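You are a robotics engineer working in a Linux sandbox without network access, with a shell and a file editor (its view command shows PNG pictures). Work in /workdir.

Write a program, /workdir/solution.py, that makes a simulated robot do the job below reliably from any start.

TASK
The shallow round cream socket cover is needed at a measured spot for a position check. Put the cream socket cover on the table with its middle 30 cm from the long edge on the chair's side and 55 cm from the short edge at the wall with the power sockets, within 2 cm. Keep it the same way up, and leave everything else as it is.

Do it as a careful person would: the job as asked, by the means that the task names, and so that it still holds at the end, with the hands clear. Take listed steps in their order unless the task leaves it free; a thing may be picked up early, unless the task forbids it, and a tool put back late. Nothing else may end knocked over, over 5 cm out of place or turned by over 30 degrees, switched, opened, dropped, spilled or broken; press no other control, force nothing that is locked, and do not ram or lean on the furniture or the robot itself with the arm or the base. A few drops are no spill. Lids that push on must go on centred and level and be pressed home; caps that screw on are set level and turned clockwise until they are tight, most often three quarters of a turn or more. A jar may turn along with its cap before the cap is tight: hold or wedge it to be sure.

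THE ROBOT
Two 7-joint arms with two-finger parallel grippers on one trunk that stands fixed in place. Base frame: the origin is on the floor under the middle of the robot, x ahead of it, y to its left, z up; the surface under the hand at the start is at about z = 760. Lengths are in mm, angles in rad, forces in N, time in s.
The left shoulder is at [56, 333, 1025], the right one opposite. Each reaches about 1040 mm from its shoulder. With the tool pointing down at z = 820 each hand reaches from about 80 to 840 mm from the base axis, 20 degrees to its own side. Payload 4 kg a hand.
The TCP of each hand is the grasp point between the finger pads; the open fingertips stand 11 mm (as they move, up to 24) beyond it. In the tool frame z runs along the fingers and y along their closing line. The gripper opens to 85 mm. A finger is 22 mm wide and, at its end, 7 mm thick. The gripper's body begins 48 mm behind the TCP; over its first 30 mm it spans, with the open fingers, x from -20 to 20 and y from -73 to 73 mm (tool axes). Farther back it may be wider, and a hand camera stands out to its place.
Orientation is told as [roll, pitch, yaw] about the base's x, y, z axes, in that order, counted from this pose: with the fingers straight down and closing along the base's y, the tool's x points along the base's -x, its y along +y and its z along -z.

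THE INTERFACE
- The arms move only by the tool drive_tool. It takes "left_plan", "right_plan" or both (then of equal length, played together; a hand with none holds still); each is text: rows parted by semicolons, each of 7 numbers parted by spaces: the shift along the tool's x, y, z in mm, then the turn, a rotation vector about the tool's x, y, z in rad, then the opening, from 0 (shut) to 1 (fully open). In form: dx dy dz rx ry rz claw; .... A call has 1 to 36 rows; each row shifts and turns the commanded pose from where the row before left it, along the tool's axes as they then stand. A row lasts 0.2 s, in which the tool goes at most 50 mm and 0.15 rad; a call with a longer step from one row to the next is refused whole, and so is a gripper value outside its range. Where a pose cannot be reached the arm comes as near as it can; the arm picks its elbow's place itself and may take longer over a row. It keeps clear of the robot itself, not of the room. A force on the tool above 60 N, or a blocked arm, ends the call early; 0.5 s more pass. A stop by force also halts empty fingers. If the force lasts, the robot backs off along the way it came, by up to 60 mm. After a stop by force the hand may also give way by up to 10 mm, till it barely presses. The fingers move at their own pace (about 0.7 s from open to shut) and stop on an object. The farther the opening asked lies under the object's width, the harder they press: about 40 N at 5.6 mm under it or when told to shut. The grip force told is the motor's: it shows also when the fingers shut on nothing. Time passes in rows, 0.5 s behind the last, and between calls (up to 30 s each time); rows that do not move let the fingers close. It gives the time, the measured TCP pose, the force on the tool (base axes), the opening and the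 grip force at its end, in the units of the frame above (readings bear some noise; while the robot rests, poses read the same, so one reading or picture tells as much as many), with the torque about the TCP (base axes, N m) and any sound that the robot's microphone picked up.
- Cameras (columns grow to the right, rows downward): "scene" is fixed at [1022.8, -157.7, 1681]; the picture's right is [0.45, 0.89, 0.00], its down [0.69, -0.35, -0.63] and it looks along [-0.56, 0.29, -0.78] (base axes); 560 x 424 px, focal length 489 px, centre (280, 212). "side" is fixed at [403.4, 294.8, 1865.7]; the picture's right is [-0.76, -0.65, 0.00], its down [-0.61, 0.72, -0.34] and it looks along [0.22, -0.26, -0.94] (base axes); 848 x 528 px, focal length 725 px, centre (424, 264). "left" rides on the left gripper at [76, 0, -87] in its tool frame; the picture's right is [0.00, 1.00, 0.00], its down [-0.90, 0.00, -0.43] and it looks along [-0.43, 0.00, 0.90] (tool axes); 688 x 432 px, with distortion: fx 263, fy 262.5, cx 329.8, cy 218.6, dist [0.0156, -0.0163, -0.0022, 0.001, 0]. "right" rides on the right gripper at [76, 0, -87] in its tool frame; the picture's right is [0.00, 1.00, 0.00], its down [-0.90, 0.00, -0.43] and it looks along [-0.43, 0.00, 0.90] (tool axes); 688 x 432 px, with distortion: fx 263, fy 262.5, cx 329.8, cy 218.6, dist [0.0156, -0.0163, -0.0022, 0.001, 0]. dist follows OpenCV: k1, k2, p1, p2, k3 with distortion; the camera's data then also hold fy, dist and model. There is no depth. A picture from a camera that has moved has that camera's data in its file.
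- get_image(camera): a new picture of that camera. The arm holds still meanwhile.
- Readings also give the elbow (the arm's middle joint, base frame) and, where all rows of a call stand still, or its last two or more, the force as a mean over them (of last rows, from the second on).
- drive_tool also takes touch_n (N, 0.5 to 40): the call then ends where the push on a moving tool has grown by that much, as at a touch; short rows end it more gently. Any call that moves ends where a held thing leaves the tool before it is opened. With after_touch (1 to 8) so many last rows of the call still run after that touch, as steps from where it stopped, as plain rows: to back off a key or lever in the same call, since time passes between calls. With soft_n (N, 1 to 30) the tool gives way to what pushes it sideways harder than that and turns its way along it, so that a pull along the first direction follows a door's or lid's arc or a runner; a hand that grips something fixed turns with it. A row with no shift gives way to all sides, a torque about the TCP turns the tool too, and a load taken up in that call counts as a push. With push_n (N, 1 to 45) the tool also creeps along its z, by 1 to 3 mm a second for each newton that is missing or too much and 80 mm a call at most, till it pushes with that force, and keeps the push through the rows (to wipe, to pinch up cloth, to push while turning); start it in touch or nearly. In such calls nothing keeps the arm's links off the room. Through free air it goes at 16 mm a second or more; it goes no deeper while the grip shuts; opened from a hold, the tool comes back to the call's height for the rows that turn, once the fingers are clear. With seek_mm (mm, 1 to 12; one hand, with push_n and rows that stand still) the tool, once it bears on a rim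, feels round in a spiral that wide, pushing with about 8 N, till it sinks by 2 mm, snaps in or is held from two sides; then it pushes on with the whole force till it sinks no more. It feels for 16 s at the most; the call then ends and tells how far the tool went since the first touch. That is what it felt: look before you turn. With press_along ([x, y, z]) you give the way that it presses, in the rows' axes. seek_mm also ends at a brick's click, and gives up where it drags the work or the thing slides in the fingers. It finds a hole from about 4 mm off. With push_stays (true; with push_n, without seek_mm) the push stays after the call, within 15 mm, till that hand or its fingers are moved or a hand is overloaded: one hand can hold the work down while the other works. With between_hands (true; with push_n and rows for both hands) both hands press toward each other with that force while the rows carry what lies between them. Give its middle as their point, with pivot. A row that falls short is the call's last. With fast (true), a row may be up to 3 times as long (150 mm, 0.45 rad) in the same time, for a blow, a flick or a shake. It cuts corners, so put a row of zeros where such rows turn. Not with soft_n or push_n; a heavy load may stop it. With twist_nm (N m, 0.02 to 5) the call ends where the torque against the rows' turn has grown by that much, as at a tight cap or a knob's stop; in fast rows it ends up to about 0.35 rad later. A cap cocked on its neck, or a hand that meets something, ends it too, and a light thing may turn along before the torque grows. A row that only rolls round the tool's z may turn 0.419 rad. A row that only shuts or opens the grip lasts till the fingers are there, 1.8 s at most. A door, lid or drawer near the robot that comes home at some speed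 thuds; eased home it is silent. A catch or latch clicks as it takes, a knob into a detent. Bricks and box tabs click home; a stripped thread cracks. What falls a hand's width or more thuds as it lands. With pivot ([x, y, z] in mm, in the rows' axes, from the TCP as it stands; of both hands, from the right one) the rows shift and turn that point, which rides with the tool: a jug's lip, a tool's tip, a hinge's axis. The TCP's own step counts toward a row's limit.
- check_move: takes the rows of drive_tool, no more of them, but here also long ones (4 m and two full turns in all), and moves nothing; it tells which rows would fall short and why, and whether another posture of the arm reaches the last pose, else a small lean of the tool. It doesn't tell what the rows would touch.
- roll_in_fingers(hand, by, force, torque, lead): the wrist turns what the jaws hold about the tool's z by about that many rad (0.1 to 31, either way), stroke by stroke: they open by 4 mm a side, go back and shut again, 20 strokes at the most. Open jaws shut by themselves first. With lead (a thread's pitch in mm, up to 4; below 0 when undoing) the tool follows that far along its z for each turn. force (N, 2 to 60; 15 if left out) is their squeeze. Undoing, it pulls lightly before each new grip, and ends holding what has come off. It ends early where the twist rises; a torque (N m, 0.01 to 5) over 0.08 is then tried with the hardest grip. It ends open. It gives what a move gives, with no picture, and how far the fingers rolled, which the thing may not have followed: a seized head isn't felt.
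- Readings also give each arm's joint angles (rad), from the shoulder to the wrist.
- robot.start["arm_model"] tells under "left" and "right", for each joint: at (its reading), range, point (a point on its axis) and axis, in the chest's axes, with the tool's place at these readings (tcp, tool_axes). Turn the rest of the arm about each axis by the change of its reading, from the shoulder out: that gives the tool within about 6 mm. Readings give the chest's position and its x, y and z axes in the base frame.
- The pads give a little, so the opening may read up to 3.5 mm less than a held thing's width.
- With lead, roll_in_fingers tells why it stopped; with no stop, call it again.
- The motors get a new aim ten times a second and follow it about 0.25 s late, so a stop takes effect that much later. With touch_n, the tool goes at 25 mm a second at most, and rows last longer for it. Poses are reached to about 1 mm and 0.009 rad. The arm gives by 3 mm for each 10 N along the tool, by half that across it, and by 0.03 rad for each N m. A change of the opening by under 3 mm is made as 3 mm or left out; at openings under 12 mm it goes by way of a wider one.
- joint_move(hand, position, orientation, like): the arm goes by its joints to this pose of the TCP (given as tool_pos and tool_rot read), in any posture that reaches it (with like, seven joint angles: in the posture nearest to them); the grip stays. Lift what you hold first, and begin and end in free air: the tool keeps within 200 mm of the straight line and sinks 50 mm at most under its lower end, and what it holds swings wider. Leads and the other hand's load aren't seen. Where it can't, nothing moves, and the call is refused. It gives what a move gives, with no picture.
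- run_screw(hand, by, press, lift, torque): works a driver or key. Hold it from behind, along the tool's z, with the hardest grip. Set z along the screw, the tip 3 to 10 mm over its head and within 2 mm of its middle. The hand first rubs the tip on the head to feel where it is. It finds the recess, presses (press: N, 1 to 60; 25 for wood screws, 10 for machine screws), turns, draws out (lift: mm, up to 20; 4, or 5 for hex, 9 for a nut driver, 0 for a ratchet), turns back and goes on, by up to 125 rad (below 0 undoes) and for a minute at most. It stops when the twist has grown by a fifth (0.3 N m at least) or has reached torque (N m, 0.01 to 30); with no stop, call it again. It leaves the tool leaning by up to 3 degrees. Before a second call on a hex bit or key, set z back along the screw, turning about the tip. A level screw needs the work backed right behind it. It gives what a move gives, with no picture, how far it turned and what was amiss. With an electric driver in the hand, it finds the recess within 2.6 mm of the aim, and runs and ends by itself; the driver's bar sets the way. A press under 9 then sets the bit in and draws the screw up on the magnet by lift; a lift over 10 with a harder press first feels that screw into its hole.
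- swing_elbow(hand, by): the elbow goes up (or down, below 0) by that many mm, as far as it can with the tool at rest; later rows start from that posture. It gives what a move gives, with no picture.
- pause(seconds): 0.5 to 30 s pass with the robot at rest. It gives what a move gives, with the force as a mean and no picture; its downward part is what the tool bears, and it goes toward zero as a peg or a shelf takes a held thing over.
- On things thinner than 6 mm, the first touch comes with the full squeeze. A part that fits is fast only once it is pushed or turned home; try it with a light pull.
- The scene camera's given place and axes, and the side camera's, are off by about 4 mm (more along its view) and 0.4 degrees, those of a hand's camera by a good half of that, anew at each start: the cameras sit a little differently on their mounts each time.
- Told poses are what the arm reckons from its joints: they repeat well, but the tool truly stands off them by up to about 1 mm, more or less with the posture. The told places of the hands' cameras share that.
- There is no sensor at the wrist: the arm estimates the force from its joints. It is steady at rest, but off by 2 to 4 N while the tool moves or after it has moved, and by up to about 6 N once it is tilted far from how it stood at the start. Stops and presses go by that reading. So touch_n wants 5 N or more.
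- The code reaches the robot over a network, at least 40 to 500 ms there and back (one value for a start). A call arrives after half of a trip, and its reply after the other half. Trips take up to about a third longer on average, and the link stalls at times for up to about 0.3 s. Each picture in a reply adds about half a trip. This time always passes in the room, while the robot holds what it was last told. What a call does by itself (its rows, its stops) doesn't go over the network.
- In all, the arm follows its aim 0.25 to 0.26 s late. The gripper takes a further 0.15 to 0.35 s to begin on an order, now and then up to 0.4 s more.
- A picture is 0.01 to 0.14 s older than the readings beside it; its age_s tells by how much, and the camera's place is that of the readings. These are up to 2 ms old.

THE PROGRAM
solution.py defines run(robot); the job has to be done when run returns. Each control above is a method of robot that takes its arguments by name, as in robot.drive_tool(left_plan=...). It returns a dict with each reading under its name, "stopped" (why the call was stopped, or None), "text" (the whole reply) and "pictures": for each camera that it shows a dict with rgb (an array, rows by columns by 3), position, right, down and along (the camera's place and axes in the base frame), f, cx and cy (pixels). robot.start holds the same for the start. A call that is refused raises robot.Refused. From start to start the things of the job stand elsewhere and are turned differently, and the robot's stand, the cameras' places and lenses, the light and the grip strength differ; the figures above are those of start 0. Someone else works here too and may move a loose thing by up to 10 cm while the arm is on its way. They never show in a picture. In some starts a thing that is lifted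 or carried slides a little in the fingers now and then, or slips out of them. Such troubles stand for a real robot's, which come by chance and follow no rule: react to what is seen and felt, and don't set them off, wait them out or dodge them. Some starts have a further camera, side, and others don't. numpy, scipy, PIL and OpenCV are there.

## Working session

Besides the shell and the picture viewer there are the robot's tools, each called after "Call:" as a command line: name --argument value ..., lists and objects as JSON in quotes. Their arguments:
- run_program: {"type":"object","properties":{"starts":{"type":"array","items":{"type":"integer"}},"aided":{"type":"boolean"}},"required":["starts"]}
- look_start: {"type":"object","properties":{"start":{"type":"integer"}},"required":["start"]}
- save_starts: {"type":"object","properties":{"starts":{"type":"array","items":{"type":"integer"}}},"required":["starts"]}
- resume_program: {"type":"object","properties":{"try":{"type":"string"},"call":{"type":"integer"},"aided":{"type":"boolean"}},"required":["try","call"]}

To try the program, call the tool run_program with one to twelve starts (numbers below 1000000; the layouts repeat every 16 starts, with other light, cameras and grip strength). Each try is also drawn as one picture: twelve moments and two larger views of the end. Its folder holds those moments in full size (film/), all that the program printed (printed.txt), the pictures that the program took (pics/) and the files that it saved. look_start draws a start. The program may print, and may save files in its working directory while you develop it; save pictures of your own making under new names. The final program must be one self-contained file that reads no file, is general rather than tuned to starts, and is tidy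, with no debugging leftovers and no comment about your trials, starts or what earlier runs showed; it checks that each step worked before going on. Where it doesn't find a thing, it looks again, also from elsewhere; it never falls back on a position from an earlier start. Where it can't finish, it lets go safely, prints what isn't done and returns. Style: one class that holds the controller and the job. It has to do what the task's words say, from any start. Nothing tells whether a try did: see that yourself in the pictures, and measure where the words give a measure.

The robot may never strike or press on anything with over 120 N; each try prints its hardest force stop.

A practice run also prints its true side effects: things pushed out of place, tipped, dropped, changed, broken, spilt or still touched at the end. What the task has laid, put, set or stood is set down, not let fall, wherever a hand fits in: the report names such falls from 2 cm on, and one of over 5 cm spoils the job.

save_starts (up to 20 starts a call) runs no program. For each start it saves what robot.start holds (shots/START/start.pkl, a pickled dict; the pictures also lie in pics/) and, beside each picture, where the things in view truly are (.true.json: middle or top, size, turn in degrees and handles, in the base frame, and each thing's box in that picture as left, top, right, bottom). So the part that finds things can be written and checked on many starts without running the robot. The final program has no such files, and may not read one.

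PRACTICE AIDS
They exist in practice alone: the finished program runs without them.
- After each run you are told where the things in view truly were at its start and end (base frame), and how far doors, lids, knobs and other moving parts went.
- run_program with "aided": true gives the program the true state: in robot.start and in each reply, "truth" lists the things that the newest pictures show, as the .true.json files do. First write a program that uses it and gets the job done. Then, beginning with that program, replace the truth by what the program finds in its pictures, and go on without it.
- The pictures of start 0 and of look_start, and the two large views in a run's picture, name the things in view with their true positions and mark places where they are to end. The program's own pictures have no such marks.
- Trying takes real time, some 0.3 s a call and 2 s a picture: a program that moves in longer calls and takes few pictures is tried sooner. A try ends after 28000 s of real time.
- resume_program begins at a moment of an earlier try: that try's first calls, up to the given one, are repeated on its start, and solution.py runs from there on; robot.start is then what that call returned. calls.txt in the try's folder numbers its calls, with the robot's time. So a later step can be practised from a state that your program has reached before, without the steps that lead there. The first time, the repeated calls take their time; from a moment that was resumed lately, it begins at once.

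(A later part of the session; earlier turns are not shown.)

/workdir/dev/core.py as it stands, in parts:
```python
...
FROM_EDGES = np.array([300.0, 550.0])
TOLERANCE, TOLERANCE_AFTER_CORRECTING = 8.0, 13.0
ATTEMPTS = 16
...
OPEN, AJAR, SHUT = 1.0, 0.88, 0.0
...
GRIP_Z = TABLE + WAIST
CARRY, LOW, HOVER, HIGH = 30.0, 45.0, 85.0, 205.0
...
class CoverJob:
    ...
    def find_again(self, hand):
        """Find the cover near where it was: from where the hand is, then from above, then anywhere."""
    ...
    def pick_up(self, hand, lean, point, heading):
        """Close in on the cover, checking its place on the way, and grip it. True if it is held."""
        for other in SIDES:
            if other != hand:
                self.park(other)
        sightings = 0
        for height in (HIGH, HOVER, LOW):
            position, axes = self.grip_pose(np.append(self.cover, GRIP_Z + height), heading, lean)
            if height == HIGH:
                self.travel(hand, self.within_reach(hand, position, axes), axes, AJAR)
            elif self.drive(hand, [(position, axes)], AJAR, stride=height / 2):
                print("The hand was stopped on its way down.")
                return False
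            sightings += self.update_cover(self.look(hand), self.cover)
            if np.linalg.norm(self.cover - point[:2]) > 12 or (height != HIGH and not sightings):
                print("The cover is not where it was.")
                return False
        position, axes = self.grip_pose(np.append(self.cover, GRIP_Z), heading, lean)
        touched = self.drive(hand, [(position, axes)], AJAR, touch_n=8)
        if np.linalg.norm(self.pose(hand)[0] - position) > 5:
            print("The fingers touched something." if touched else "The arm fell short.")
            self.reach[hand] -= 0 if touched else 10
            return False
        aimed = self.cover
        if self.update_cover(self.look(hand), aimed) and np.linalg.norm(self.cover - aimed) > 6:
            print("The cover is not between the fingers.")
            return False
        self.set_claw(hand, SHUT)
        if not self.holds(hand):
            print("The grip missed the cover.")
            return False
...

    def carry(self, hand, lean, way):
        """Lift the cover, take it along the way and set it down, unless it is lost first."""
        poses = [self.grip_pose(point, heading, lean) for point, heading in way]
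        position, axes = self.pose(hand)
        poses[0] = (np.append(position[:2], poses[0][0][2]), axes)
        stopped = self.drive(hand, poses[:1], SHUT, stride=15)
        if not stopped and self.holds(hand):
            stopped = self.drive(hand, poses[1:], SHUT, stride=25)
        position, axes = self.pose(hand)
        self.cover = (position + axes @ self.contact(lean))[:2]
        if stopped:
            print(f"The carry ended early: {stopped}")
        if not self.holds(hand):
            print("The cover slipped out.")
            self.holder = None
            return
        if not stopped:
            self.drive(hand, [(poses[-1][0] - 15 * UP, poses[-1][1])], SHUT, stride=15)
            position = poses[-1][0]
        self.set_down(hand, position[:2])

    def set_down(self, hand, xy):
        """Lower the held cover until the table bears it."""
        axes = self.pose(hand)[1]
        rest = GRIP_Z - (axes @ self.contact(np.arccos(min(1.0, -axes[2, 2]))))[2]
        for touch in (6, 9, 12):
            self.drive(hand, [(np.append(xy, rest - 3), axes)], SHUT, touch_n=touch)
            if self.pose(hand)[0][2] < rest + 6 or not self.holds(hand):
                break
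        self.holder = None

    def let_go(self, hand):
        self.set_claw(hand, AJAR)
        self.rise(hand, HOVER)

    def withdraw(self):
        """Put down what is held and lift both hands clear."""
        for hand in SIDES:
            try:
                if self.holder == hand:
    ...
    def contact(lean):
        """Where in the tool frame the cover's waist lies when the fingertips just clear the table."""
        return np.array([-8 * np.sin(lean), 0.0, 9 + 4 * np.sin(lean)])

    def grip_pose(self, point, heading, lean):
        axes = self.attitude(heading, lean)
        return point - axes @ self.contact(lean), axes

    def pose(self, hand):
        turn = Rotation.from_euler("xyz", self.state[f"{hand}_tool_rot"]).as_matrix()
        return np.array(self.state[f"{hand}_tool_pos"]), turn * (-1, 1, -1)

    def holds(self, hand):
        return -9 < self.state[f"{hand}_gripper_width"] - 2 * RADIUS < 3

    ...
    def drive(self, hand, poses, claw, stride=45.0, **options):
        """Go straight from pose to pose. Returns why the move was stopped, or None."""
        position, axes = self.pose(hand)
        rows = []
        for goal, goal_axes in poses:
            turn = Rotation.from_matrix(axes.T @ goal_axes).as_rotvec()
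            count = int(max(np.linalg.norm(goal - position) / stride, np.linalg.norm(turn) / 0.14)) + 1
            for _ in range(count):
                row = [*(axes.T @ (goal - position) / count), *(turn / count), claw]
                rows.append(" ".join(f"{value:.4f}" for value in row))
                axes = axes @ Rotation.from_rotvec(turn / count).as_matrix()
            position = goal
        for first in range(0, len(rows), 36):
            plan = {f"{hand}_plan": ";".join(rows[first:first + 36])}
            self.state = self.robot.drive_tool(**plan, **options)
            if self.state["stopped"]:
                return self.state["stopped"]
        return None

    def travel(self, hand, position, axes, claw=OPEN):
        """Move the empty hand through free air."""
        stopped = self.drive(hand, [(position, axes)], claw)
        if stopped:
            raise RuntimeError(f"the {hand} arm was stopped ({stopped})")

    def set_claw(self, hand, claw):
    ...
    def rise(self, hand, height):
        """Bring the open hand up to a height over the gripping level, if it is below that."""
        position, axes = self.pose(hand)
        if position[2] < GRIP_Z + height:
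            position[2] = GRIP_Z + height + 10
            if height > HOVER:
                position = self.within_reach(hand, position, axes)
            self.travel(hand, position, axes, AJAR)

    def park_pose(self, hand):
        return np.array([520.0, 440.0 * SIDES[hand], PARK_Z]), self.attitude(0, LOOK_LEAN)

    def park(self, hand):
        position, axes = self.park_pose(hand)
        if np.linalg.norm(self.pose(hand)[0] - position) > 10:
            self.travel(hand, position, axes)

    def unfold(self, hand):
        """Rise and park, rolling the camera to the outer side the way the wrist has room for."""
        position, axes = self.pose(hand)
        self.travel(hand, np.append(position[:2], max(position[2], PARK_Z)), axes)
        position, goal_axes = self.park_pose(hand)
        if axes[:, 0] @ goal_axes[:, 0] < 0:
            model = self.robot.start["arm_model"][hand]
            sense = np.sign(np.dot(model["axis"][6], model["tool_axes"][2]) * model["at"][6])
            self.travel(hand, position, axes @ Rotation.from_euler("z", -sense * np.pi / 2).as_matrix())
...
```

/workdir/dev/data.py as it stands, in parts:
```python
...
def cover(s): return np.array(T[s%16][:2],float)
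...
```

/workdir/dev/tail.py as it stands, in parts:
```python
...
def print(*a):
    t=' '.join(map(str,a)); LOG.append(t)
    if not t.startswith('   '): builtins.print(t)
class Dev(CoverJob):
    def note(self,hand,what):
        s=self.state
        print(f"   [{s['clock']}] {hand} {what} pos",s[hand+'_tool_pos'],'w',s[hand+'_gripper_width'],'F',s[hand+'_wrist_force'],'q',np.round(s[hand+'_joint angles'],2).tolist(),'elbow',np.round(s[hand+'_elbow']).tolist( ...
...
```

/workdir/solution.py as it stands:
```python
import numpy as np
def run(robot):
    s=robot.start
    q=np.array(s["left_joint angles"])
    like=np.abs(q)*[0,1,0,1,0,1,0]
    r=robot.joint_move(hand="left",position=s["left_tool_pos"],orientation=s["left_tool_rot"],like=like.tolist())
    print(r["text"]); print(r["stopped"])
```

```bash
cd /workdir && cp dev/core.py dev/core_v010.py && python3 - <<'EOF'
p='dev/core.py'
s=open(p).read()
def rep(a,b):
    global s
    assert s.count(a)==1,(s.count(a),a)
    s=s.replace(a,b)
rep("TOLERANCE, TOLERANCE_AFTER_CORRECTING = 8.0, 13.0","TOLERANCE, TOLERANCE_AFTER_CORRECTING = 8.0, 11.0")
rep('''            if other != hand:
                self.park(other)
''','''            if other != hand or self.twisted(other):
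                self.park(other)
''')
rep('''        touched = self.drive(hand, [(position, axes)], AJAR, touch_n=8)
        if np.linalg.norm(self.pose(hand)[0] - position) > 5:
            print("The fingers touched something." if touched else "The arm fell short.")
''','''        self.drive(hand, [(position, axes)], AJAR, touch_n=8)
        if np.linalg.norm(self.pose(hand)[0] - position) > 5:
            touched = self.state["stopped"]
            print("The fingers touched something." if touched else "The arm fell short.")
''')
a=s.index("    def carry(self"); b=s.index("    def let_go(self")
s=s[:a]+'''    def carry(self, hand, lean, way):
        """Take the cover along the way and set it down at its end, or else as far along as will do."""
        poses = [self.grip_pose(point, heading, lean) for point, heading in way]
        position, axes = self.pose(hand)
        poses[0] = (np.append(position[:2], poses[0][0][2]), axes)
        stopped = self.drive(hand, poses[:1], SHUT, stride=15)
        if not stopped and self.holds(hand):
            stopped = self.drive(hand, poses[1:], SHUT, stride=25)
        if stopped:
            print(f"The carry ended early: {stopped}")
            reached = np.argmin([np.linalg.norm(position - self.pose(hand)[0]) for position, _ in poses])
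            poses = poses[:max(reached, 1)]
        for index in reversed(range(len(poses))):
            if not self.holds(hand):
                print("The cover slipped out.")
                break
            if index < len(way) - 1:
                self.drive(hand, poses[index:index + 2][::-1], SHUT, stride=25)
            if way[index][0][2] <= GRIP_Z + CARRY and self.set_down(hand, poses[index][0][:2]):
                break
        else:
            raise RuntimeError("it could not be set down anywhere on its way")
        position, axes = self.pose(hand)
        self.cover = (position + axes @ self.contact(lean))[:2]
        self.holder = None

    def set_down(self, hand, xy):
        """Lower the held cover until the table bears it. False if it is still held higher up."""
        axes = self.pose(hand)[1]
        rest = GRIP_Z - (axes @ self.contact(np.arccos(min(1.0, -axes[2, 2]))))[2]
        self.drive(hand, [(np.append(xy, rest + 15), axes)], SHUT, stride=15)
        for touch in (6, 9, 12):
            self.drive(hand, [(np.append(xy, rest - 3), axes)], SHUT, touch_n=touch)
            height = self.pose(hand)[0][2] - rest
            if height < 6 or not self.holds(hand):
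                return True
        return height < 16 and bool(self.state["stopped"])

'''+s[b:]
rep('''        """Go straight from pose to pose. Returns why the move was stopped, or None."""
        position, axes = self.pose(hand)
        rows = []
''','''        """Go straight from pose to pose. Returns why the hand did not arrive, or None."""
        position, axes = self.pose(hand)
        rows, aims = [], []
''')
rep('''            position = goal
        for first in range(0, len(rows), 36):
            plan = {f"{hand}_plan": ";".join(rows[first:first + 36])}
            self.state = self.robot.drive_tool(**plan, **options)
            if self.state["stopped"]:
                return self.state["stopped"]
        return None
''','''            aims.extend(np.linspace(position, goal, count + 1)[1:])
            position = goal
        for first in range(0, len(rows), 36):
            call = slice(first, first + 36)
            self.state = self.robot.drive_tool(**{f"{hand}_plan": ";".join(rows[call])}, **options)
            if self.state["stopped"]:
                return self.state["stopped"]
            if np.linalg.norm(self.pose(hand)[0] - aims[call][-1]) > 9:
                return "the arm fell short"
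        return None
''')
rep('''        """Move the empty hand through free air."""
        stopped = self.drive(hand, [(position, axes)], claw)
        if stopped:
            raise RuntimeError(f"the {hand} arm was stopped ({stopped})")
''','''        """Move the empty hand through free air, as near to a pose as the arm allows."""
        self.drive(hand, [(position, axes)], claw)
        if self.state["stopped"]:
            raise RuntimeError(f"the {hand} arm was stopped ({self.state['stopped']})")
''')
rep('''            self.travel(hand, position, axes, AJAR)

    def park_pose''','''            self.travel(hand, position, axes, AJAR)
        if self.pose(hand)[0][2] < GRIP_Z + height / 2:
            raise RuntimeError(f"the {hand} hand could not be raised")

    def twisted(self, hand):
        """Whether the upper arm or forearm has rolled so far that a joint may run to its end."""
        angles = self.state[f"{hand}_joint angles"]
        return max(abs(angles[2]), abs(angles[4])) > 1.2

    def park_pose''')
rep('''    def park(self, hand):
        position, axes = self.park_pose(hand)
        if np.linalg.norm(self.pose(hand)[0] - position) > 10:
            self.travel(hand, position, axes)
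''','''    def park(self, hand):
        """Take the hand high up to its own side, and untwist the arm there."""
        position, axes = self.park_pose(hand)
        if np.linalg.norm(self.pose(hand)[0] - position) > 10:
            self.travel(hand, position, axes)
        if self.twisted(hand):
            plain = np.abs(self.state[f"{hand}_joint angles"]) * (0, 1, 0, 1, 0, 1, 0)
            try:
                self.state = self.robot.joint_move(hand=hand, position=position.tolist(), like=plain.tolist(),
                                                   orientation=Rotation.from_matrix(axes * (-1, 1, -1)).as_euler("xyz").tolist())
            except self.robot.Refused as problem:
                print(f"The {hand} arm keeps its posture: {problem}")
''')
rep('''            try:
                self.state = self.robot.joint_move(hand=hand, position=position.tolist(), like=plain.tolist(),
                                                   orientation=Rotation.from_matrix(axes * (-1, 1, -1)).as_euler("xyz").tolist())
''','''            turn = Rotation.from_matrix(axes * (-1, 1, -1)).as_euler("xyz")
            try:
                self.state = self.robot.joint_move(hand=hand, position=position.tolist(),
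                                                   orientation=turn.tolist(), like=plain.tolist())
''')
rep('''            elif self.drive(hand, [(position, axes)], AJAR, stride=height / 2):
                print("The hand was stopped on its way down.")
''','''            elif self.drive(hand, [(position, axes)], AJAR, stride=height / 2):
                print("The hand did not get down to the cover.")
''')
open(p,'w').write(s)
EOF
diff dev/core_v010.py dev/core.py
```

```text
17c17
< TOLERANCE, TOLERANCE_AFTER_CORRECTING = 8.0, 13.0
---
> TOLERANCE, TOLERANCE_AFTER_CORRECTING = 8.0, 11.0
163c163
<             if other != hand:
---
>             if other != hand or self.twisted(other):
171c171
<                 print("The hand was stopped on its way down.")
---
>                 print("The hand did not get down to the cover.")
178c178
<         touched = self.drive(hand, [(position, axes)], AJAR, touch_n=8)
---
>         self.drive(hand, [(position, axes)], AJAR, touch_n=8)
179a180
>             touched = self.state["stopped"]
195c196
<         """Lift the cover, take it along the way and set it down, unless it is lost first."""
---
>         """Take the cover along the way and set it down at its end, or else as far along as will do."""
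202,203d202
<         position, axes = self.pose(hand)
<         self.cover = (position + axes @ self.contact(lean))[:2]
206,213c205,219
<         if not self.holds(hand):
<             print("The cover slipped out.")
<             self.holder = None
<             return
<         if not stopped:
<             self.drive(hand, [(poses[-1][0] - 15 * UP, poses[-1][1])], SHUT, stride=15)
<             position = poses[-1][0]
<         self.set_down(hand, position[:2])
---
>             reached = np.argmin([np.linalg.norm(position - self.pose(hand)[0]) for position, _ in poses])
>             poses = poses[:max(reached, 1)]
>         for index in reversed(range(len(poses))):
>             if not self.holds(hand):
>                 print("The cover slipped out.")
>                 break
>             if index < len(way) - 1:
>                 self.drive(hand, poses[index:index + 2][::-1], SHUT, stride=25)
>             if way[index][0][2] <= GRIP_Z + CARRY and self.set_down(hand, poses[index][0][:2]):
>                 break
>         else:
>             raise RuntimeError("it could not be set down anywhere on its way")
>         position, axes = self.pose(hand)
>         self.cover = (position + axes @ self.contact(lean))[:2]
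>         self.holder = None
216c222
<         """Lower the held cover until the table bears it."""
---
>         """Lower the held cover until the table bears it. False if it is still held higher up."""
218a225
>         self.drive(hand, [(np.append(xy, rest + 15), axes)], SHUT, stride=15)
221,223c228,231
<             if self.pose(hand)[0][2] < rest + 6 or not self.holds(hand):
<                 break
<         self.holder = None
---
>             height = self.pose(hand)[0][2] - rest
>             if height < 6 or not self.holds(hand):
>                 return True
>         return height < 16 and bool(self.state["stopped"])
271c279
<         """Go straight from pose to pose. Returns why the move was stopped, or None."""
---
>         """Go straight from pose to pose. Returns why the hand did not arrive, or None."""
273c281
<         rows = []
---
>         rows, aims = [], []
280a289
>             aims.extend(np.linspace(position, goal, count + 1)[1:])
283,284c292,293
<             plan = {f"{hand}_plan": ";".join(rows[first:first + 36])}
<             self.state = self.robot.drive_tool(**plan, **options)
---
>             call = slice(first, first + 36)
>             self.state = self.robot.drive_tool(**{f"{hand}_plan": ";".join(rows[call])}, **options)
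286a296,297
>             if np.linalg.norm(self.pose(hand)[0] - aims[call][-1]) > 9:
>                 return "the arm fell short"
290,293c301,304
<         """Move the empty hand through free air."""
<         stopped = self.drive(hand, [(position, axes)], claw)
<         if stopped:
<             raise RuntimeError(f"the {hand} arm was stopped ({stopped})")
---
>         """Move the empty hand through free air, as near to a pose as the arm allows."""
>         self.drive(hand, [(position, axes)], claw)
>         if self.state["stopped"]:
>             raise RuntimeError(f"the {hand} arm was stopped ({self.state['stopped']})")
305a317,323
>         if self.pose(hand)[0][2] < GRIP_Z + height / 2:
>             raise RuntimeError(f"the {hand} hand could not be raised")
> 
>     def twisted(self, hand):
>         """Whether the upper arm or forearm has rolled so far that a joint may run to its end."""
>         angles = self.state[f"{hand}_joint angles"]
>         return max(abs(angles[2]), abs(angles[4])) > 1.2
310a329
>         """Take the hand high up to its own side, and untwist the arm there."""
313a333,340
>         if self.twisted(hand):
>             plain = np.abs(self.state[f"{hand}_joint angles"]) * (0, 1, 0, 1, 0, 1, 0)
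>             turn = Rotation.from_matrix(axes * (-1, 1, -1)).as_euler("xyz")
>             try:
>                 self.state = self.robot.joint_move(hand=hand, position=position.tolist(),
>                                                    orientation=turn.tolist(), like=plain.tolist())
>             except self.robot.Refused as problem:
>                 print(f"The {hand} arm keeps its posture: {problem}")
```

```bash
cd /workdir && python3 - <<'EOF'
p='dev/core.py'
s=open(p).read()
def rep(a,b):
    global s
    assert s.count(a)==1,(s.count(a),a)
    s=s.replace(a,b)
rep('''            if way[index][0][2] <= GRIP_Z + CARRY and self.set_down(hand, poses[index][0][:2]):
''','''            free = index in (0, len(way) - 1) or way[index][0][2] <= GRIP_Z + CARRY
            if free and self.set_down(hand, poses[index][0][:2]):
''')
rep('''        axes = self.pose(hand)[1]
        rest = GRIP_Z''','''        position, axes = self.pose(hand)
        rest = GRIP_Z''')
rep("np.append(xy, rest + 15), axes)], SHUT, stride=15)","np.append(xy, max(position[2] - 15, rest + 15)), axes)], SHUT, stride=15)")
open(p,'w').write(s)
EOF
cat dev/core.py dev/tail.py > solution.py && cat >> solution.py <<'EOF'

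def print(*a): builtins.print(*[str(x)[:230] for x in a])
def run(robot):
    import pickle
    s0=dict(robot.start)
    s0.setdefault('arm_model',pickle.load(open('/workdir/shots/0/start.pkl','rb'))['arm_model']) if 'arm_model' not in s0 else None
    class R:
        start=s0
        def __getattr__(self,k): return getattr(robot,k)
    j=Dev(R()); j.legs=[]
    P=np.array([(717,344),(600,345),(520,335),(460,295),(438,240),(435,100),(438,29),(440,-100),(458,-204)],float)
    run=np.append(0,np.cumsum(np.linalg.norm(np.diff(P,axis=0),axis=1))); m=np.arange(0,run[-1],20)
    way=[(np.array([np.interp(t,run,P[:,0]),np.interp(t,run,P[:,1]),GRIP_Z+CARRY]),np.radians(np.interp(t,[0,300],[52.5,-22.5]))) for t in m]
    j.holder='left'; j.cover=P[0]
    j.carry('left',0.0,way); j.let_go('left'); j.find_again('left'); print(j.cover); j.park('left'); j.note('left','parked')
EOF
ls shots | head -3
```

```text
0
1
10
```

Call:
resume_program --try "010_start32" --call 49

```text
start 32: the program ran to its end; ended at 99 s after 11 calls; force stops 0; side effects: none; picture: runs/017_start32/film.png
truly, at the start (base frame, mm): 
truly, at the end (base frame, mm): socket cover middle [436.0, 50.0, 775.0], turned 74.0 degrees; oak table top [818.0, 120.0, 760.0], turned 0.0 degrees; clear light bulb middle [492.0, -418.0, 787.0], turned 90.0 degrees; blackened light bulb middle [725.0, -403.0, 856.0], turned 90.0 degrees; amber light bulb middle [492.0, -352.0, 787.0], turned 90.0 degrees; spare bulb tray middle [490.0, -385.0, 775.0], turned 0.0 degrees; test lamp plug middle [570.0, -713.0, 894.0], turned -180.0 degrees; ceiling canopy middle [545.0, 260.0, 782.0], turned 146.0 degrees; test lamp cord middle [617.0, -585.0, 778.0]; brass lamp holder cap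 middle [575.0, 218.0, 804.0], turned 35.0 degrees; test lamp switch middle [730.0, -333.0, 804.0], turned to -22.0 degrees (shut -22.0, open 22.0); test lamp middle [725.0, -375.0, 795.0], turned 90.0 degrees; brass lamp holder middle [575.0, 218.0, 780.0], turned 35.0 degrees; bell lamp holder cap middle [523.0, 183.0, 804.0], turned 50.0 degrees; magnifying glass middle [520.0, 655.0, 769.0], turned 165.0 degrees; brown lamp holder cap middle [572.0, 178.0, 805.0], turned -160.0 degrees
truly, parts that move: lot one bulb carton flap turns from 0 (shut) to 170 (open) degrees: 0 at the start, 0 to 0 on the way, 0 at the end; lot two bulb carton flap turns from 0 (shut) to 170 (open) degrees: 0 at the start, 0 to 0 on the way, 0 at the end; test lamp switch turns from -22 (shut) to 22 (open) degrees: -22 at the start, -22 to -22 on the way, -22 at the end
   [72.4] left drive err [ 0.3 -0.3 -0.3] 0.1deg pos [717.0, 342.9, 810.7] w 56.5 F [2.2, 0.0, 0.1] q [2.8, -1.17, 2.28, 0.92, 0.8, 1.33, -1.24] elbow [429.0, 445.0, 1192.0]  
   [78.7] left drive err [-17.1 226.6  -0.6] 0.3deg pos [438.4, 37.0, 810.4] w 56.5 F [-0.5, 0.1, 1.6] q [3.06, -1.32, 1.6, 1.75, 1.33, 1.5, -1.26] elbow [465.0, 351.0, 1136.0]  
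The carry ended early: the arm fell short
   [79.6] left drive err [-0.8  0.3 -0.4] 0.2deg pos [436.4, 49.4, 810.6] w 56.5 F [0.6, -1.1, -0.5] q [3.03, -1.31, 1.6, 1.77, 1.32, 1.49, -1.26] elbow [464.0, 362.0, 1138.0]  
   [80.5] left drive err [ 0.4 -0.4 -0. ] 0.1deg pos [437.6, 48.7, 796.0] w 56.5 F [0.4, 0.0, 0.1] q [3.04, -1.34, 1.62, 1.78, 1.35, 1.48, -1.26] elbow [467.0, 361.0, 1129.0]  
   [82.2] left drive{'touch_n': 6} err [0.3 0.  4.2] 0.1deg pos [437.5, 49.1, 782.2] w 56.5 F [1.0, -0.3, 1.3] q [3.04, -1.35, 1.64, 1.79, 1.37, 1.46, -1.27] elbow [468.0, 360.0, 1122.0] stopped in row 1 (left hand): the force on the tool changed by as much as was asked; the commanded pose now lies on the row's line, as far along as the tool got 
   [83.5] left claw 0.88 pos [437.6, 49.2, 782.2] w 74.8 F [1.2, -0.2, 1.0] q [3.04, -1.35, 1.64, 1.79, 1.37, 1.46, -1.27] elbow [468.0, 360.0, 1122.0]  
   [85.4] left drive err [-0.3 -0.4 -0.6] 0.0deg pos [437.3, 48.8, 866.4] w 74.8 F [-0.1, 0.7, 0.2] q [3.03, -1.22, 1.53, 1.72, 1.22, 1.56, -1.22] elbow [452.0, 363.0, 1174.0]  
   view 1 ([439.1, 49.9], 1.0)
   [87.1] left drive err [-0.2  1.5  0.9] 0.2deg pos [437.1, 50.3, 987.9] w 74.8 F [0.9, -0.3, -0.6] q [3.03, -1.03, 1.42, 1.53, 1.03, 1.72, -1.1] elbow [417.0, 360.0, 1245.0]  
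[439.06918685  49.85229768]
   [90.6] left drive err [ 0.5 -2.  -1. ] 0.1deg pos [520.5, 438.0, 1079.0] w 84.8 F [0.2, 0.7, 0.7] q [2.0, -1.09, 0.95, 1.76, 1.27, 1.72, -0.82] elbow [220.0, 665.0, 1223.0]  
   [99.1] left parked pos [519.7, 440.1, 1079.5] w 84.8 F [1.1, -1.3, 1.1] q [-0.7, 0.13, -0.42, 1.72, -0.09, 0.89, 0.33] elbow [95.0, 367.0, 1442.0]
```

```bash
cd /workdir && python3 - <<'EOF'
p='dev/core.py'
s=open(p).read()
a='''        """Whether the upper arm or forearm has rolled so far that a joint may run to its end."""
        angles = self.state[f"{hand}_joint angles"]
        return max(abs(angles[2]), abs(angles[4])) > 1.2
'''
b='''        """Whether the shoulder, upper arm or forearm has rolled so far that it may run to its end."""
        return np.abs(self.state[f"{hand}_joint angles"][0:5:2]).max() > 1.2
'''
assert s.count(a)==1
open(p,'w').write(s.replace(a,b))
EOF
cat dev/core.py dev/tail.py > solution.py
```

```text
(no output)
```

Call:
run_program --starts '[32,38,39,40,41,42,43,44]'

```text
start 32: the program ran to its end; ended at 130 s after 80 calls; force stops 0; side effects: none; picture: runs/018_start32/film.png
truly, at the start (base frame, mm): 
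truly, at the end (base frame, mm): socket cover middle [660.0, -173.0, 775.0], turned 171.0 degrees; oak table top [818.0, 120.0, 760.0], turned 0.0 degrees; clear light bulb middle [492.0, -418.0, 787.0], turned 90.0 degrees; blackened light bulb middle [725.0, -403.0, 856.0], turned 90.0 degrees; amber light bulb middle [492.0, -352.0, 787.0], turned 90.0 degrees; spare bulb tray middle [490.0, -385.0, 775.0], turned 0.0 degrees; test lamp plug middle [570.0, -713.0, 894.0], turned -180.0 degrees; ceiling canopy middle [545.0, 260.0, 782.0], turned 146.0 degrees; test lamp cord middle [617.0, -585.0, 778.0]; brass lamp holder cap middle [575.0, 218.0, 804.0], turned 35.0 degrees; test lamp switch middle [730.0, -333.0, 804.0], turned to -22.0 degrees (shut -22.0, open 22.0); test lamp middle [725.0, -375.0, 795.0], turned 90.0 degrees; brass lamp holder middle [575.0, 218.0, 780.0], turned 35.0 degrees; bell lamp holder cap middle [523.0, 183.0, 804.0], turned 50.0 degrees; brown lamp holder cap middle [572.0, 178.0, 805.0], turned -160.0 degrees; magnifying glass middle [520.0, 655.0, 769.0], turned 165.0 degrees
truly, parts that move: test lamp switch turns from -22 (shut) to 22 (open) degrees: -22 at the start, -22 to -22 on the way, -22 at the end; black connector turns from -70 (shut) to 70 (open) degrees: -0 at the start, -0 to -0 on the way, -0 at the end; lot one bulb carton flap turns from 0 (shut) to 170 (open) degrees: 0 at the start, 0 to 0 on the way, 0 at the end; lot two bulb carton flap turns from 0 (shut) to 170 (open) degrees: 0 at the start, 0 to 0 on the way, 0 at the end; black connector lead second wire bend turns from -70 (shut) to 70 (open) degrees: -0 at the start, -0 to -0 on the way, -0 at the end; blue connector turns from -70 (shut) to 70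 (open) degrees: -0 at the start, -0 to -0 on the way, -0 at the end; black connector lead first wire bend turns from -70 (shut) to 70 (open) degrees: -0 at the start, -0 to -0 on the way, -0 at the end; blue connector lead first wire bend turns from -70 (shut) to 70 (open) degrees: -0 at the start, -0 to -0 on the way, -0 at the end
Table corner [ 363. -721.], goal [ 662. -171.], cover [765. 316.].
The left hand takes the cover to [434. 250.].
The cover is not where it was.
The cover is at [685. 352.].
The left hand takes the cover to [ 457. -204.].
The cover is at [ 458. -204.].
The right hand takes the cover to [ 662. -171.].
Done: the cover stands 298 mm from the long edge and 551 mm from the short edge.

start 38: the program ran to its end; ended at 107 s after 75 calls; force stops 0; side effects: none; picture: runs/018_start38/film.png
truly, at the start (base frame, mm): 
truly, at the end (base frame, mm): socket cover middle [759.0, -176.0, 775.0], turned 67.0 degrees; oak table top [918.0, 120.0, 760.0], turned 0.0 degrees; clear light bulb middle [592.0, -418.0, 787.0], turned 90.0 degrees; amber light bulb middle [592.0, -352.0, 787.0], turned 90.0 degrees; spare bulb tray middle [590.0, -385.0, 775.0], turned 0.0 degrees; test lamp plug middle [670.0, -713.0, 894.0], turned -180.0 degrees; ceiling canopy middle [645.0, 260.0, 782.0], turned 146.0 degrees; blackened light bulb middle [825.0, -403.0, 856.0], turned 90.0 degrees; brass lamp holder cap middle [675.0, 218.0, 804.0], turned 35.0 degrees; test lamp cord middle [717.0, -585.0, 778.0]; magnifying glass middle [620.0, 655.0, 769.0], turned 165.0 degrees; bell lamp holder cap middle [623.0, 183.0, 804.0], turned 50.0 degrees; brass lamp holder middle [675.0, 218.0, 780.0], turned 35.0 degrees; black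 connector middle [632.0, -152.0, 817.0], turned to -0.0 degrees (shut -70.0, open 70.0); brown lamp holder cap middle [672.0, 178.0, 805.0], turned -160.0 degrees; bell lamp holder middle [623.0, 183.0, 780.0], turned 50.0 degrees
truly, parts that move: black connector turns from -70 (shut) to 70 (open) degrees: -0 at the start, -0 to -0 on the way, -0 at the end; test lamp switch turns from -22 (shut) to 22 (open) degrees: -22 at the start, -22 to -22 on the way, -22 at the end; lot one bulb carton flap turns from 0 (shut) to 170 (open) degrees: 0 at the start, 0 to 0 on the way, 0 at the end; lot two bulb carton flap turns from 0 (shut) to 170 (open) degrees: 0 at the start, 0 to 0 on the way, 0 at the end; black connector lead second wire bend turns from -70 (shut) to 70 (open) degrees: -0 at the start, -0 to -0 on the way, -0 at the end; black connector lead first wire bend turns from -70 (shut) to 70 (open) degrees: -0 at the start, -0 to -0 on the way, -0 at the end; blue connector turns from -70 (shut) to 70 (open) degrees: -0 at the start, -0 to -0 on the way, -0 at the end; blue connector lead first wire bend turns from -70 (shut) to 70 (open) degrees: -0 at the start, -0 to -0 on the way, -0 at the end
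Table corner [ 462. -727.], goal [ 760. -176.], cover [845. 354.].
The left hand takes the cover to [532. 247.].
The cover is not where it was.
The cover is at [894. 309.].
The left hand takes the cover to [532. 245.].
The cover is at [533. 245.].
The right hand takes the cover to [ 760. -176.].
Done: the cover stands 300 mm from the long edge and 552 mm from the short edge.

start 39: the program ran to its end; ended at 117 s after 78 calls; force stops 0; side effects: none; picture: runs/018_start39/film.png
truly, at the start (base frame, mm): 
truly, at the end (base frame, mm): socket cover middle [657.0, -228.0, 775.0], turned -71.0 degrees; oak table top [818.0, 70.0, 760.0], turned 0.0 degrees; clear light bulb middle [492.0, -468.0, 787.0], turned 90.0 degrees; amber light bulb middle [492.0, -402.0, 787.0], turned 90.0 degrees; blackened light bulb middle [725.0, -453.0, 856.0], turned 90.0 degrees; spare bulb tray middle [490.0, -435.0, 775.0], turned 0.0 degrees; test lamp switch middle [730.0, -383.0, 804.0], turned to -22.0 degrees (shut -22.0, open 22.0); black connector middle [532.0, -202.0, 817.0], turned to -0.0 degrees (shut -70.0, open 70.0); magnifying glass middle [520.0, 605.0, 769.0], turned 165.0 degrees; test lamp middle [725.0, -425.0, 795.0], turned 90.0 degrees; test lamp plug middle [570.0, -763.0, 894.0], turned -180.0 degrees; test lamp cord middle [617.0, -635.0, 778.0]; ceiling canopy middle [545.0, 210.0, 782.0], turned 146.0 degrees; black connector lead second wire bend middle [539.0, -155.0, 824.0], turned to -0.0 degrees (shut -70.0, open 70.0); brass lamp holder cap middle [575.0, 168.0, 804.0], turned 35.0 degrees; black connector lead first wire bend middle [543.0, -122.0, 826.0], turned to -0.0 degrees (shut -70.0, open 70.0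)
truly, parts that move: test lamp switch turns from -22 (shut) to 22 (open) degrees: -22 at the start, -22 to -22 on the way, -22 at the end; black connector turns from -70 (shut) to 70 (open) degrees: -0 at the start, -0 to -0 on the way, -0 at the end; black connector lead second wire bend turns from -70 (shut) to 70 (open) degrees: -0 at the start, -0 to -0 on the way, -0 at the end; black connector lead first wire bend turns from -70 (shut) to 70 (open) degrees: -0 at the start, -0 to -0 on the way, -0 at the end; lot one bulb carton flap turns from 0 (shut) to 170 (open) degrees: 0 at the start, 0 to 0 on the way, 0 at the end; lot two bulb carton flap turns from 0 (shut) to 170 (open) degrees: 0 at the start, 0 to 0 on the way, 0 at the end; blue connector turns from -70 (shut) to 70 (open) degrees: -0 at the start, -0 to -0 on the way, -0 at the end; blue connector lead first wire bend turns from -70 (shut) to 70 (open) degrees: -0 at the start, -0 to -0 on the way, -0 at the end
Table corner [ 359. -777.], goal [ 658. -227.], cover [686. 262.].
The left hand takes the cover to [434. 233.].
The cover is at [436. 235.].
The right hand takes the cover to [ 658. -227.].
The cover is not where it was.
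The cover is at [413. 171.].
The right hand takes the cover to [ 658. -227.].
Done: the cover stands 299 mm from the long edge and 550 mm from the short edge.

start 40: the program ran to its end; ended at 101 s after 69 calls; force stops 0; side effects: none; picture: runs/018_start40/film.png
truly, at the start (base frame, mm): 
truly, at the end (base frame, mm): socket cover middle [658.0, -230.0, 775.0], turned -138.0 degrees; oak table top [818.0, 70.0, 760.0], turned 0.0 degrees; clear light bulb middle [492.0, -468.0, 787.0], turned 90.0 degrees; amber light bulb middle [492.0, -402.0, 787.0], turned 90.0 degrees; blackened light bulb middle [725.0, -453.0, 856.0], turned 90.0 degrees; spare bulb tray middle [490.0, -435.0, 775.0], turned 0.0 degrees; test lamp switch middle [730.0, -383.0, 804.0], turned to -22.0 degrees (shut -22.0, open 22.0); black connector middle [532.0, -202.0, 817.0], turned to -0.0 degrees (shut -70.0, open 70.0); magnifying glass middle [520.0, 605.0, 769.0], turned 165.0 degrees; test lamp middle [725.0, -425.0, 795.0], turned 90.0 degrees; test lamp plug middle [570.0, -763.0, 894.0], turned -180.0 degrees; test lamp cord middle [617.0, -635.0, 778.0]; ceiling canopy middle [545.0, 210.0, 782.0], turned 146.0 degrees; black connector lead second wire bend middle [539.0, -155.0, 824.0], turned to -0.0 degrees (shut -70.0, open 70.0); brass lamp holder cap middle [575.0, 168.0, 804.0], turned 35.0 degrees; black connector lead first wire bend middle [543.0, -122.0, 826.0], turned to -0.0 degrees (shut -70.0, open 70.0)
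truly, parts that move: test lamp switch turns from -22 (shut) to 22 (open) degrees: -22 at the start, -22 to -22 on the way, -22 at the end; black connector turns from -70 (shut) to 70 (open) degrees: -0 at the start, -0 to -0 on the way, -0 at the end; black connector lead second wire bend turns from -70 (shut) to 70 (open) degrees: -0 at the start, -0 to -0 on the way, -0 at the end; black connector lead first wire bend turns from -70 (shut) to 70 (open) degrees: -0 at the start, -0 to -0 on the way, -0 at the end; lot one bulb carton flap turns from 0 (shut) to 170 (open) degrees: 0 at the start, 0 to 0 on the way, 0 at the end; lot two bulb carton flap turns from 0 (shut) to 170 (open) degrees: 0 at the start, 0 to 0 on the way, 0 at the end; blue connector turns from -70 (shut) to 70 (open) degrees: -0 at the start, -0 to -0 on the way, -0 at the end; blue connector lead first wire bend turns from -70 (shut) to 70 (open) degrees: -0 at the start, -0 to -0 on the way, -0 at the end
Table corner [ 358. -778.], goal [ 660. -229.], cover [725. 285.].
The left hand takes the cover to [440. 240.].
The cover is at [440. 239.].
The right hand takes the cover to [ 660. -229.].
Done: the cover stands 300 mm from the long edge and 548 mm from the short edge.

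start 41: the program ran to its end; ended at 130 s after 93 calls; force stops 0; side effects: none; picture: runs/018_start41/film.png
truly, at the start (base frame, mm): 
truly, at the end (base frame, mm): socket cover middle [759.0, -273.0, 775.0], turned -50.0 degrees; oak table top [918.0, 20.0, 760.0], turned 0.0 degrees; amber light bulb middle [592.0, -452.0, 787.0], turned 90.0 degrees; clear light bulb middle [592.0, -518.0, 787.0], turned 90.0 degrees; spare bulb tray middle [590.0, -485.0, 775.0], turned 0.0 degrees; black connector middle [632.0, -252.0, 817.0], turned to -0.0 degrees (shut -70.0, open 70.0); magnifying glass middle [620.0, 555.0, 769.0], turned 165.0 degrees; black connector lead second wire bend middle [639.0, -205.0, 824.0], turned to -0.0 degrees (shut -70.0, open 70.0); blackened light bulb middle [825.0, -503.0, 856.0], turned 90.0 degrees; black connector lead first wire bend middle [643.0, -172.0, 826.0], turned to -0.0 degrees (shut -70.0, open 70.0); blue connector middle [647.0, -157.0, 836.0], turned to -0.0 degrees (shut -70.0, open 70.0); test lamp switch middle [830.0, -433.0, 804.0], turned to -22.0 degrees (shut -22.0, open 22.0); long-lead lamp holder middle [645.0, -161.0, 793.0], turned 15.0 degrees; sleeve lamp holder middle [610.0, -141.0, 793.0], turned 88.0 degrees; ceiling canopy middle [645.0, 160.0, 782.0], turned 146.0 degrees; blue connector lead first wire bend middle [660.0, -126.0, 828.0], turned to -0.0 degrees (shut -70.0, open 70.0)
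truly, parts that move: black connector turns from -70 (shut) to 70 (open) degrees: -0 at the start, -0 to -0 on the way, -0 at the end; black connector lead second wire bend turns from -70 (shut) to 70 (open) degrees: -0 at the start, -0 to -0 on the way, -0 at the end; black connector lead first wire bend turns from -70 (shut) to 70 (open) degrees: -0 at the start, -0 to -0 on the way, -0 at the end; blue connector turns from -70 (shut) to 70 (open) degrees: -0 at the start, -0 to -0 on the way, -0 at the end; test lamp switch turns from -22 (shut) to 22 (open) degrees: -22 at the start, -22 to -22 on the way, -22 at the end; blue connector lead first wire bend turns from -70 (shut) to 70 (open) degrees: -0 at the start, -0 to -0 on the way, -0 at the end; lot one bulb carton flap turns from 0 (shut) to 170 (open) degrees: 0 at the start, 0 to 0 on the way, 0 at the end; lot two bulb carton flap turns from 0 (shut) to 170 (open) degrees: 0 at the start, 0 to 0 on the way, 0 at the end
Table corner [ 458. -822.], goal [ 758. -273.], cover [666. 251.].
The left hand takes the cover to [ 526. -165.].
The cover is not where it was.
The cover is at [756. 278.].
The left hand takes the cover to [551. 222.].
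The carry ended early: stopped in row 12 (left hand): the held thing left the tool; the commanded pose is now the measured one
The cover slipped out.
The cover is at [566. 219.].
The left hand takes the cover to [ 526. -166.].
The cover is at [ 527. -163.].
The right hand takes the cover to [ 758. -273.].
Done: the cover stands 299 mm from the long edge and 553 mm from the short edge.

start 42: the program ran to its end; ended at 94 s after 75 calls; force stops 0; side effects: none; picture: runs/018_start42/film.png
truly, at the start (base frame, mm): 
truly, at the end (base frame, mm): socket cover middle [945.0, 163.0, 775.0], turned -64.0 degrees; oak table top [918.0, 70.0, 760.0], turned 0.0 degrees; bulb carton middle [864.0, 154.0, 785.0], turned -2.0 degrees; lot two bulb carton flap middle [865.0, 196.0, 783.0], turned to 0.0 degrees (shut 0.0, open 170.0); dashboard bulb middle [894.0, 85.0, 778.0], turned 37.0 degrees; dashboard bulb middle [879.0, 94.0, 776.0], turned 156.0 degrees; bulb carton middle [814.0, 154.0, 785.0], turned -1.0 degrees; lot one bulb carton flap middle [815.0, 195.0, 783.0], turned to 0.0 degrees (shut 0.0, open 170.0); dashboard bulb middle [889.0, 88.0, 770.0], turned 178.0 degrees; pear bulb middle [876.0, 75.0, 775.0], turned -96.0 degrees; festoon bulb middle [883.0, 40.0, 785.0], turned 21.0 degrees; dashboard bulb middle [844.0, 95.0, 769.0], turned -134.0 degrees; festoon bulb middle [870.0, 56.0, 776.0], turned -8.0 degrees; warning lamp middle [838.0, 53.0, 781.0], turned 175.0 degrees; smoked long festoon bulb middle [828.0, 77.0, 779.0], turned 108.0 degrees; festoon bulb middle [871.0, 61.0, 767.0], turned -3.0 degrees
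truly, parts that move: black connector turns from -70 (shut) to 70 (open) degrees: -0 at the start, -0 to -0 on the way, -0 at the end; black connector lead second wire bend turns from -70 (shut) to 70 (open) degrees: -0 at the start, -0 to -0 on the way, -0 at the end; test lamp switch turns from -22 (shut) to 22 (open) degrees: -22 at the start, -22 to -22 on the way, -22 at the end; black connector lead first wire bend turns from -70 (shut) to 70 (open) degrees: -0 at the start, -0 to -0 on the way, -0 at the end; lot one bulb carton flap turns from 0 (shut) to 170 (open) degrees: 0 at the start, 0 to 0 on the way, 0 at the end; lot two bulb carton flap turns from 0 (shut) to 170 (open) degrees: 0 at the start, 0 to 0 on the way, 0 at the end; blue connector turns from -70 (shut) to 70 (open) degrees: -0 at the start, -0 to -0 on the way, -0 at the end; blue connector lead first wire bend turns from -70 (shut) to 70 (open) degrees: -0 at the start, -0 to -0 on the way, -0 at the end
Table corner [ 460. -782.], goal [ 759. -232.], cover [843. 254.].
The left hand takes the cover to [538. 240.].
The cover is not where it was.
The cover is at [918. 290.].
The left hand takes the cover to [537. 235.].
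The cover slipped out.
The cover is at [920. 278.].
The left hand takes the cover to [942. 163.].
The cover is at [943. 164.].
Not done: the cover is not confirmed at its spot, because neither hand can reach it.

start 43: the program ran to its end; ended at 110 s after 79 calls; force stops 0; side effects: none; picture: runs/018_start43/film.png
truly, at the start (base frame, mm): 
truly, at the end (base frame, mm): socket cover middle [658.0, -230.0, 775.0], turned -40.0 degrees; oak table top [818.0, 70.0, 760.0], turned 0.0 degrees; clear light bulb middle [492.0, -468.0, 787.0], turned 90.0 degrees; amber light bulb middle [492.0, -402.0, 787.0], turned 90.0 degrees; blackened light bulb middle [725.0, -453.0, 856.0], turned 90.0 degrees; spare bulb tray middle [490.0, -435.0, 775.0], turned 0.0 degrees; test lamp switch middle [730.0, -383.0, 804.0], turned to -22.0 degrees (shut -22.0, open 22.0); black connector middle [532.0, -202.0, 817.0], turned to -0.0 degrees (shut -70.0, open 70.0); magnifying glass middle [520.0, 605.0, 769.0], turned 165.0 degrees; test lamp middle [725.0, -425.0, 795.0], turned 90.0 degrees; test lamp plug middle [570.0, -763.0, 894.0], turned -180.0 degrees; test lamp cord middle [617.0, -635.0, 778.0]; ceiling canopy middle [545.0, 210.0, 782.0], turned 146.0 degrees; black connector lead second wire bend middle [539.0, -155.0, 824.0], turned to -0.0 degrees (shut -70.0, open 70.0); brass lamp holder cap middle [575.0, 168.0, 804.0], turned 35.0 degrees; black connector lead first wire bend middle [543.0, -122.0, 826.0], turned to -0.0 degrees (shut -70.0, open 70.0)
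truly, parts that move: test lamp switch turns from -22 (shut) to 22 (open) degrees: -22 at the start, -22 to -22 on the way, -22 at the end; black connector turns from -70 (shut) to 70 (open) degrees: -0 at the start, -0 to -0 on the way, -0 at the end; black connector lead second wire bend turns from -70 (shut) to 70 (open) degrees: -0 at the start, -0 to -0 on the way, -0 at the end; black connector lead first wire bend turns from -70 (shut) to 70 (open) degrees: -0 at the start, -0 to -0 on the way, -0 at the end; lot one bulb carton flap turns from 0 (shut) to 170 (open) degrees: 0 at the start, 0 to 0 on the way, 0 at the end; lot two bulb carton flap turns from 0 (shut) to 170 (open) degrees: 0 at the start, 0 to 0 on the way, 0 at the end; blue connector turns from -70 (shut) to 70 (open) degrees: -0 at the start, -0 to -0 on the way, -0 at the end; blue connector lead first wire bend turns from -70 (shut) to 70 (open) degrees: -0 at the start, -0 to -0 on the way, -0 at the end
Table corner [ 356. -778.], goal [ 659. -230.], cover [659. 250.].
The left hand takes the cover to [438. 234.].
The cover is not where it was.
The cover is at [746. 257.].
The left hand takes the cover to [439. 238.].
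The cover is at [437. 241.].
The right hand takes the cover to [ 659. -230.].
Done: the cover stands 300 mm from the long edge and 549 mm from the short edge.

start 44: the program ran to its end; ended at 113 s after 69 calls; force stops 0; side effects: none; picture: runs/018_start44/film.png
truly, at the start (base frame, mm): 
truly, at the end (base frame, mm): socket cover middle [760.0, -225.0, 775.0], turned 88.0 degrees; oak table top [918.0, 70.0, 760.0], turned 0.0 degrees; clear light bulb middle [592.0, -468.0, 787.0], turned 90.0 degrees; amber light bulb middle [592.0, -402.0, 787.0], turned 90.0 degrees; spare bulb tray middle [590.0, -435.0, 775.0], turned 0.0 degrees; magnifying glass middle [620.0, 605.0, 769.0], turned 165.0 degrees; blackened light bulb middle [825.0, -453.0, 856.0], turned 90.0 degrees; black connector middle [632.0, -202.0, 817.0], turned to -0.0 degrees (shut -70.0, open 70.0); test lamp plug middle [670.0, -763.0, 894.0], turned -180.0 degrees; ceiling canopy middle [645.0, 210.0, 782.0], turned 146.0 degrees; black connector lead second wire bend middle [639.0, -155.0, 824.0], turned to -0.0 degrees (shut -70.0, open 70.0); test lamp cord middle [717.0, -635.0, 778.0]; brass lamp holder cap middle [675.0, 168.0, 804.0], turned 35.0 degrees; test lamp switch middle [830.0, -383.0, 804.0], turned to -22.0 degrees (shut -22.0, open 22.0); black connector lead first wire bend middle [643.0, -122.0, 826.0], turned to -0.0 degrees (shut -70.0, open 70.0); bell lamp holder cap middle [623.0, 133.0, 804.0], turned 50.0 degrees
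truly, parts that move: black connector turns from -70 (shut) to 70 (open) degrees: -0 at the start, -0 to -0 on the way, -0 at the end; black connector lead second wire bend turns from -70 (shut) to 70 (open) degrees: -0 at the start, -0 to -0 on the way, -0 at the end; test lamp switch turns from -22 (shut) to 22 (open) degrees: -22 at the start, -22 to -22 on the way, -22 at the end; black connector lead first wire bend turns from -70 (shut) to 70 (open) degrees: -0 at the start, -0 to -0 on the way, -0 at the end; lot one bulb carton flap turns from 0 (shut) to 170 (open) degrees: 0 at the start, 0 to 0 on the way, 0 at the end; lot two bulb carton flap turns from 0 (shut) to 170 (open) degrees: 0 at the start, 0 to 0 on the way, 0 at the end; blue connector turns from -70 (shut) to 70 (open) degrees: -0 at the start, -0 to -0 on the way, -0 at the end; blue connector lead first wire bend turns from -70 (shut) to 70 (open) degrees: -0 at the start, -0 to -0 on the way, -0 at the end
Table corner [ 461. -775.], goal [ 761. -224.], cover [830. 254.].
The left hand takes the cover to [538. 239.].
The cover is at [536. 238.].
The right hand takes the cover to [ 761. -224.].
Done: the cover stands 299 mm from the long edge and 550 mm from the short edge.
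```

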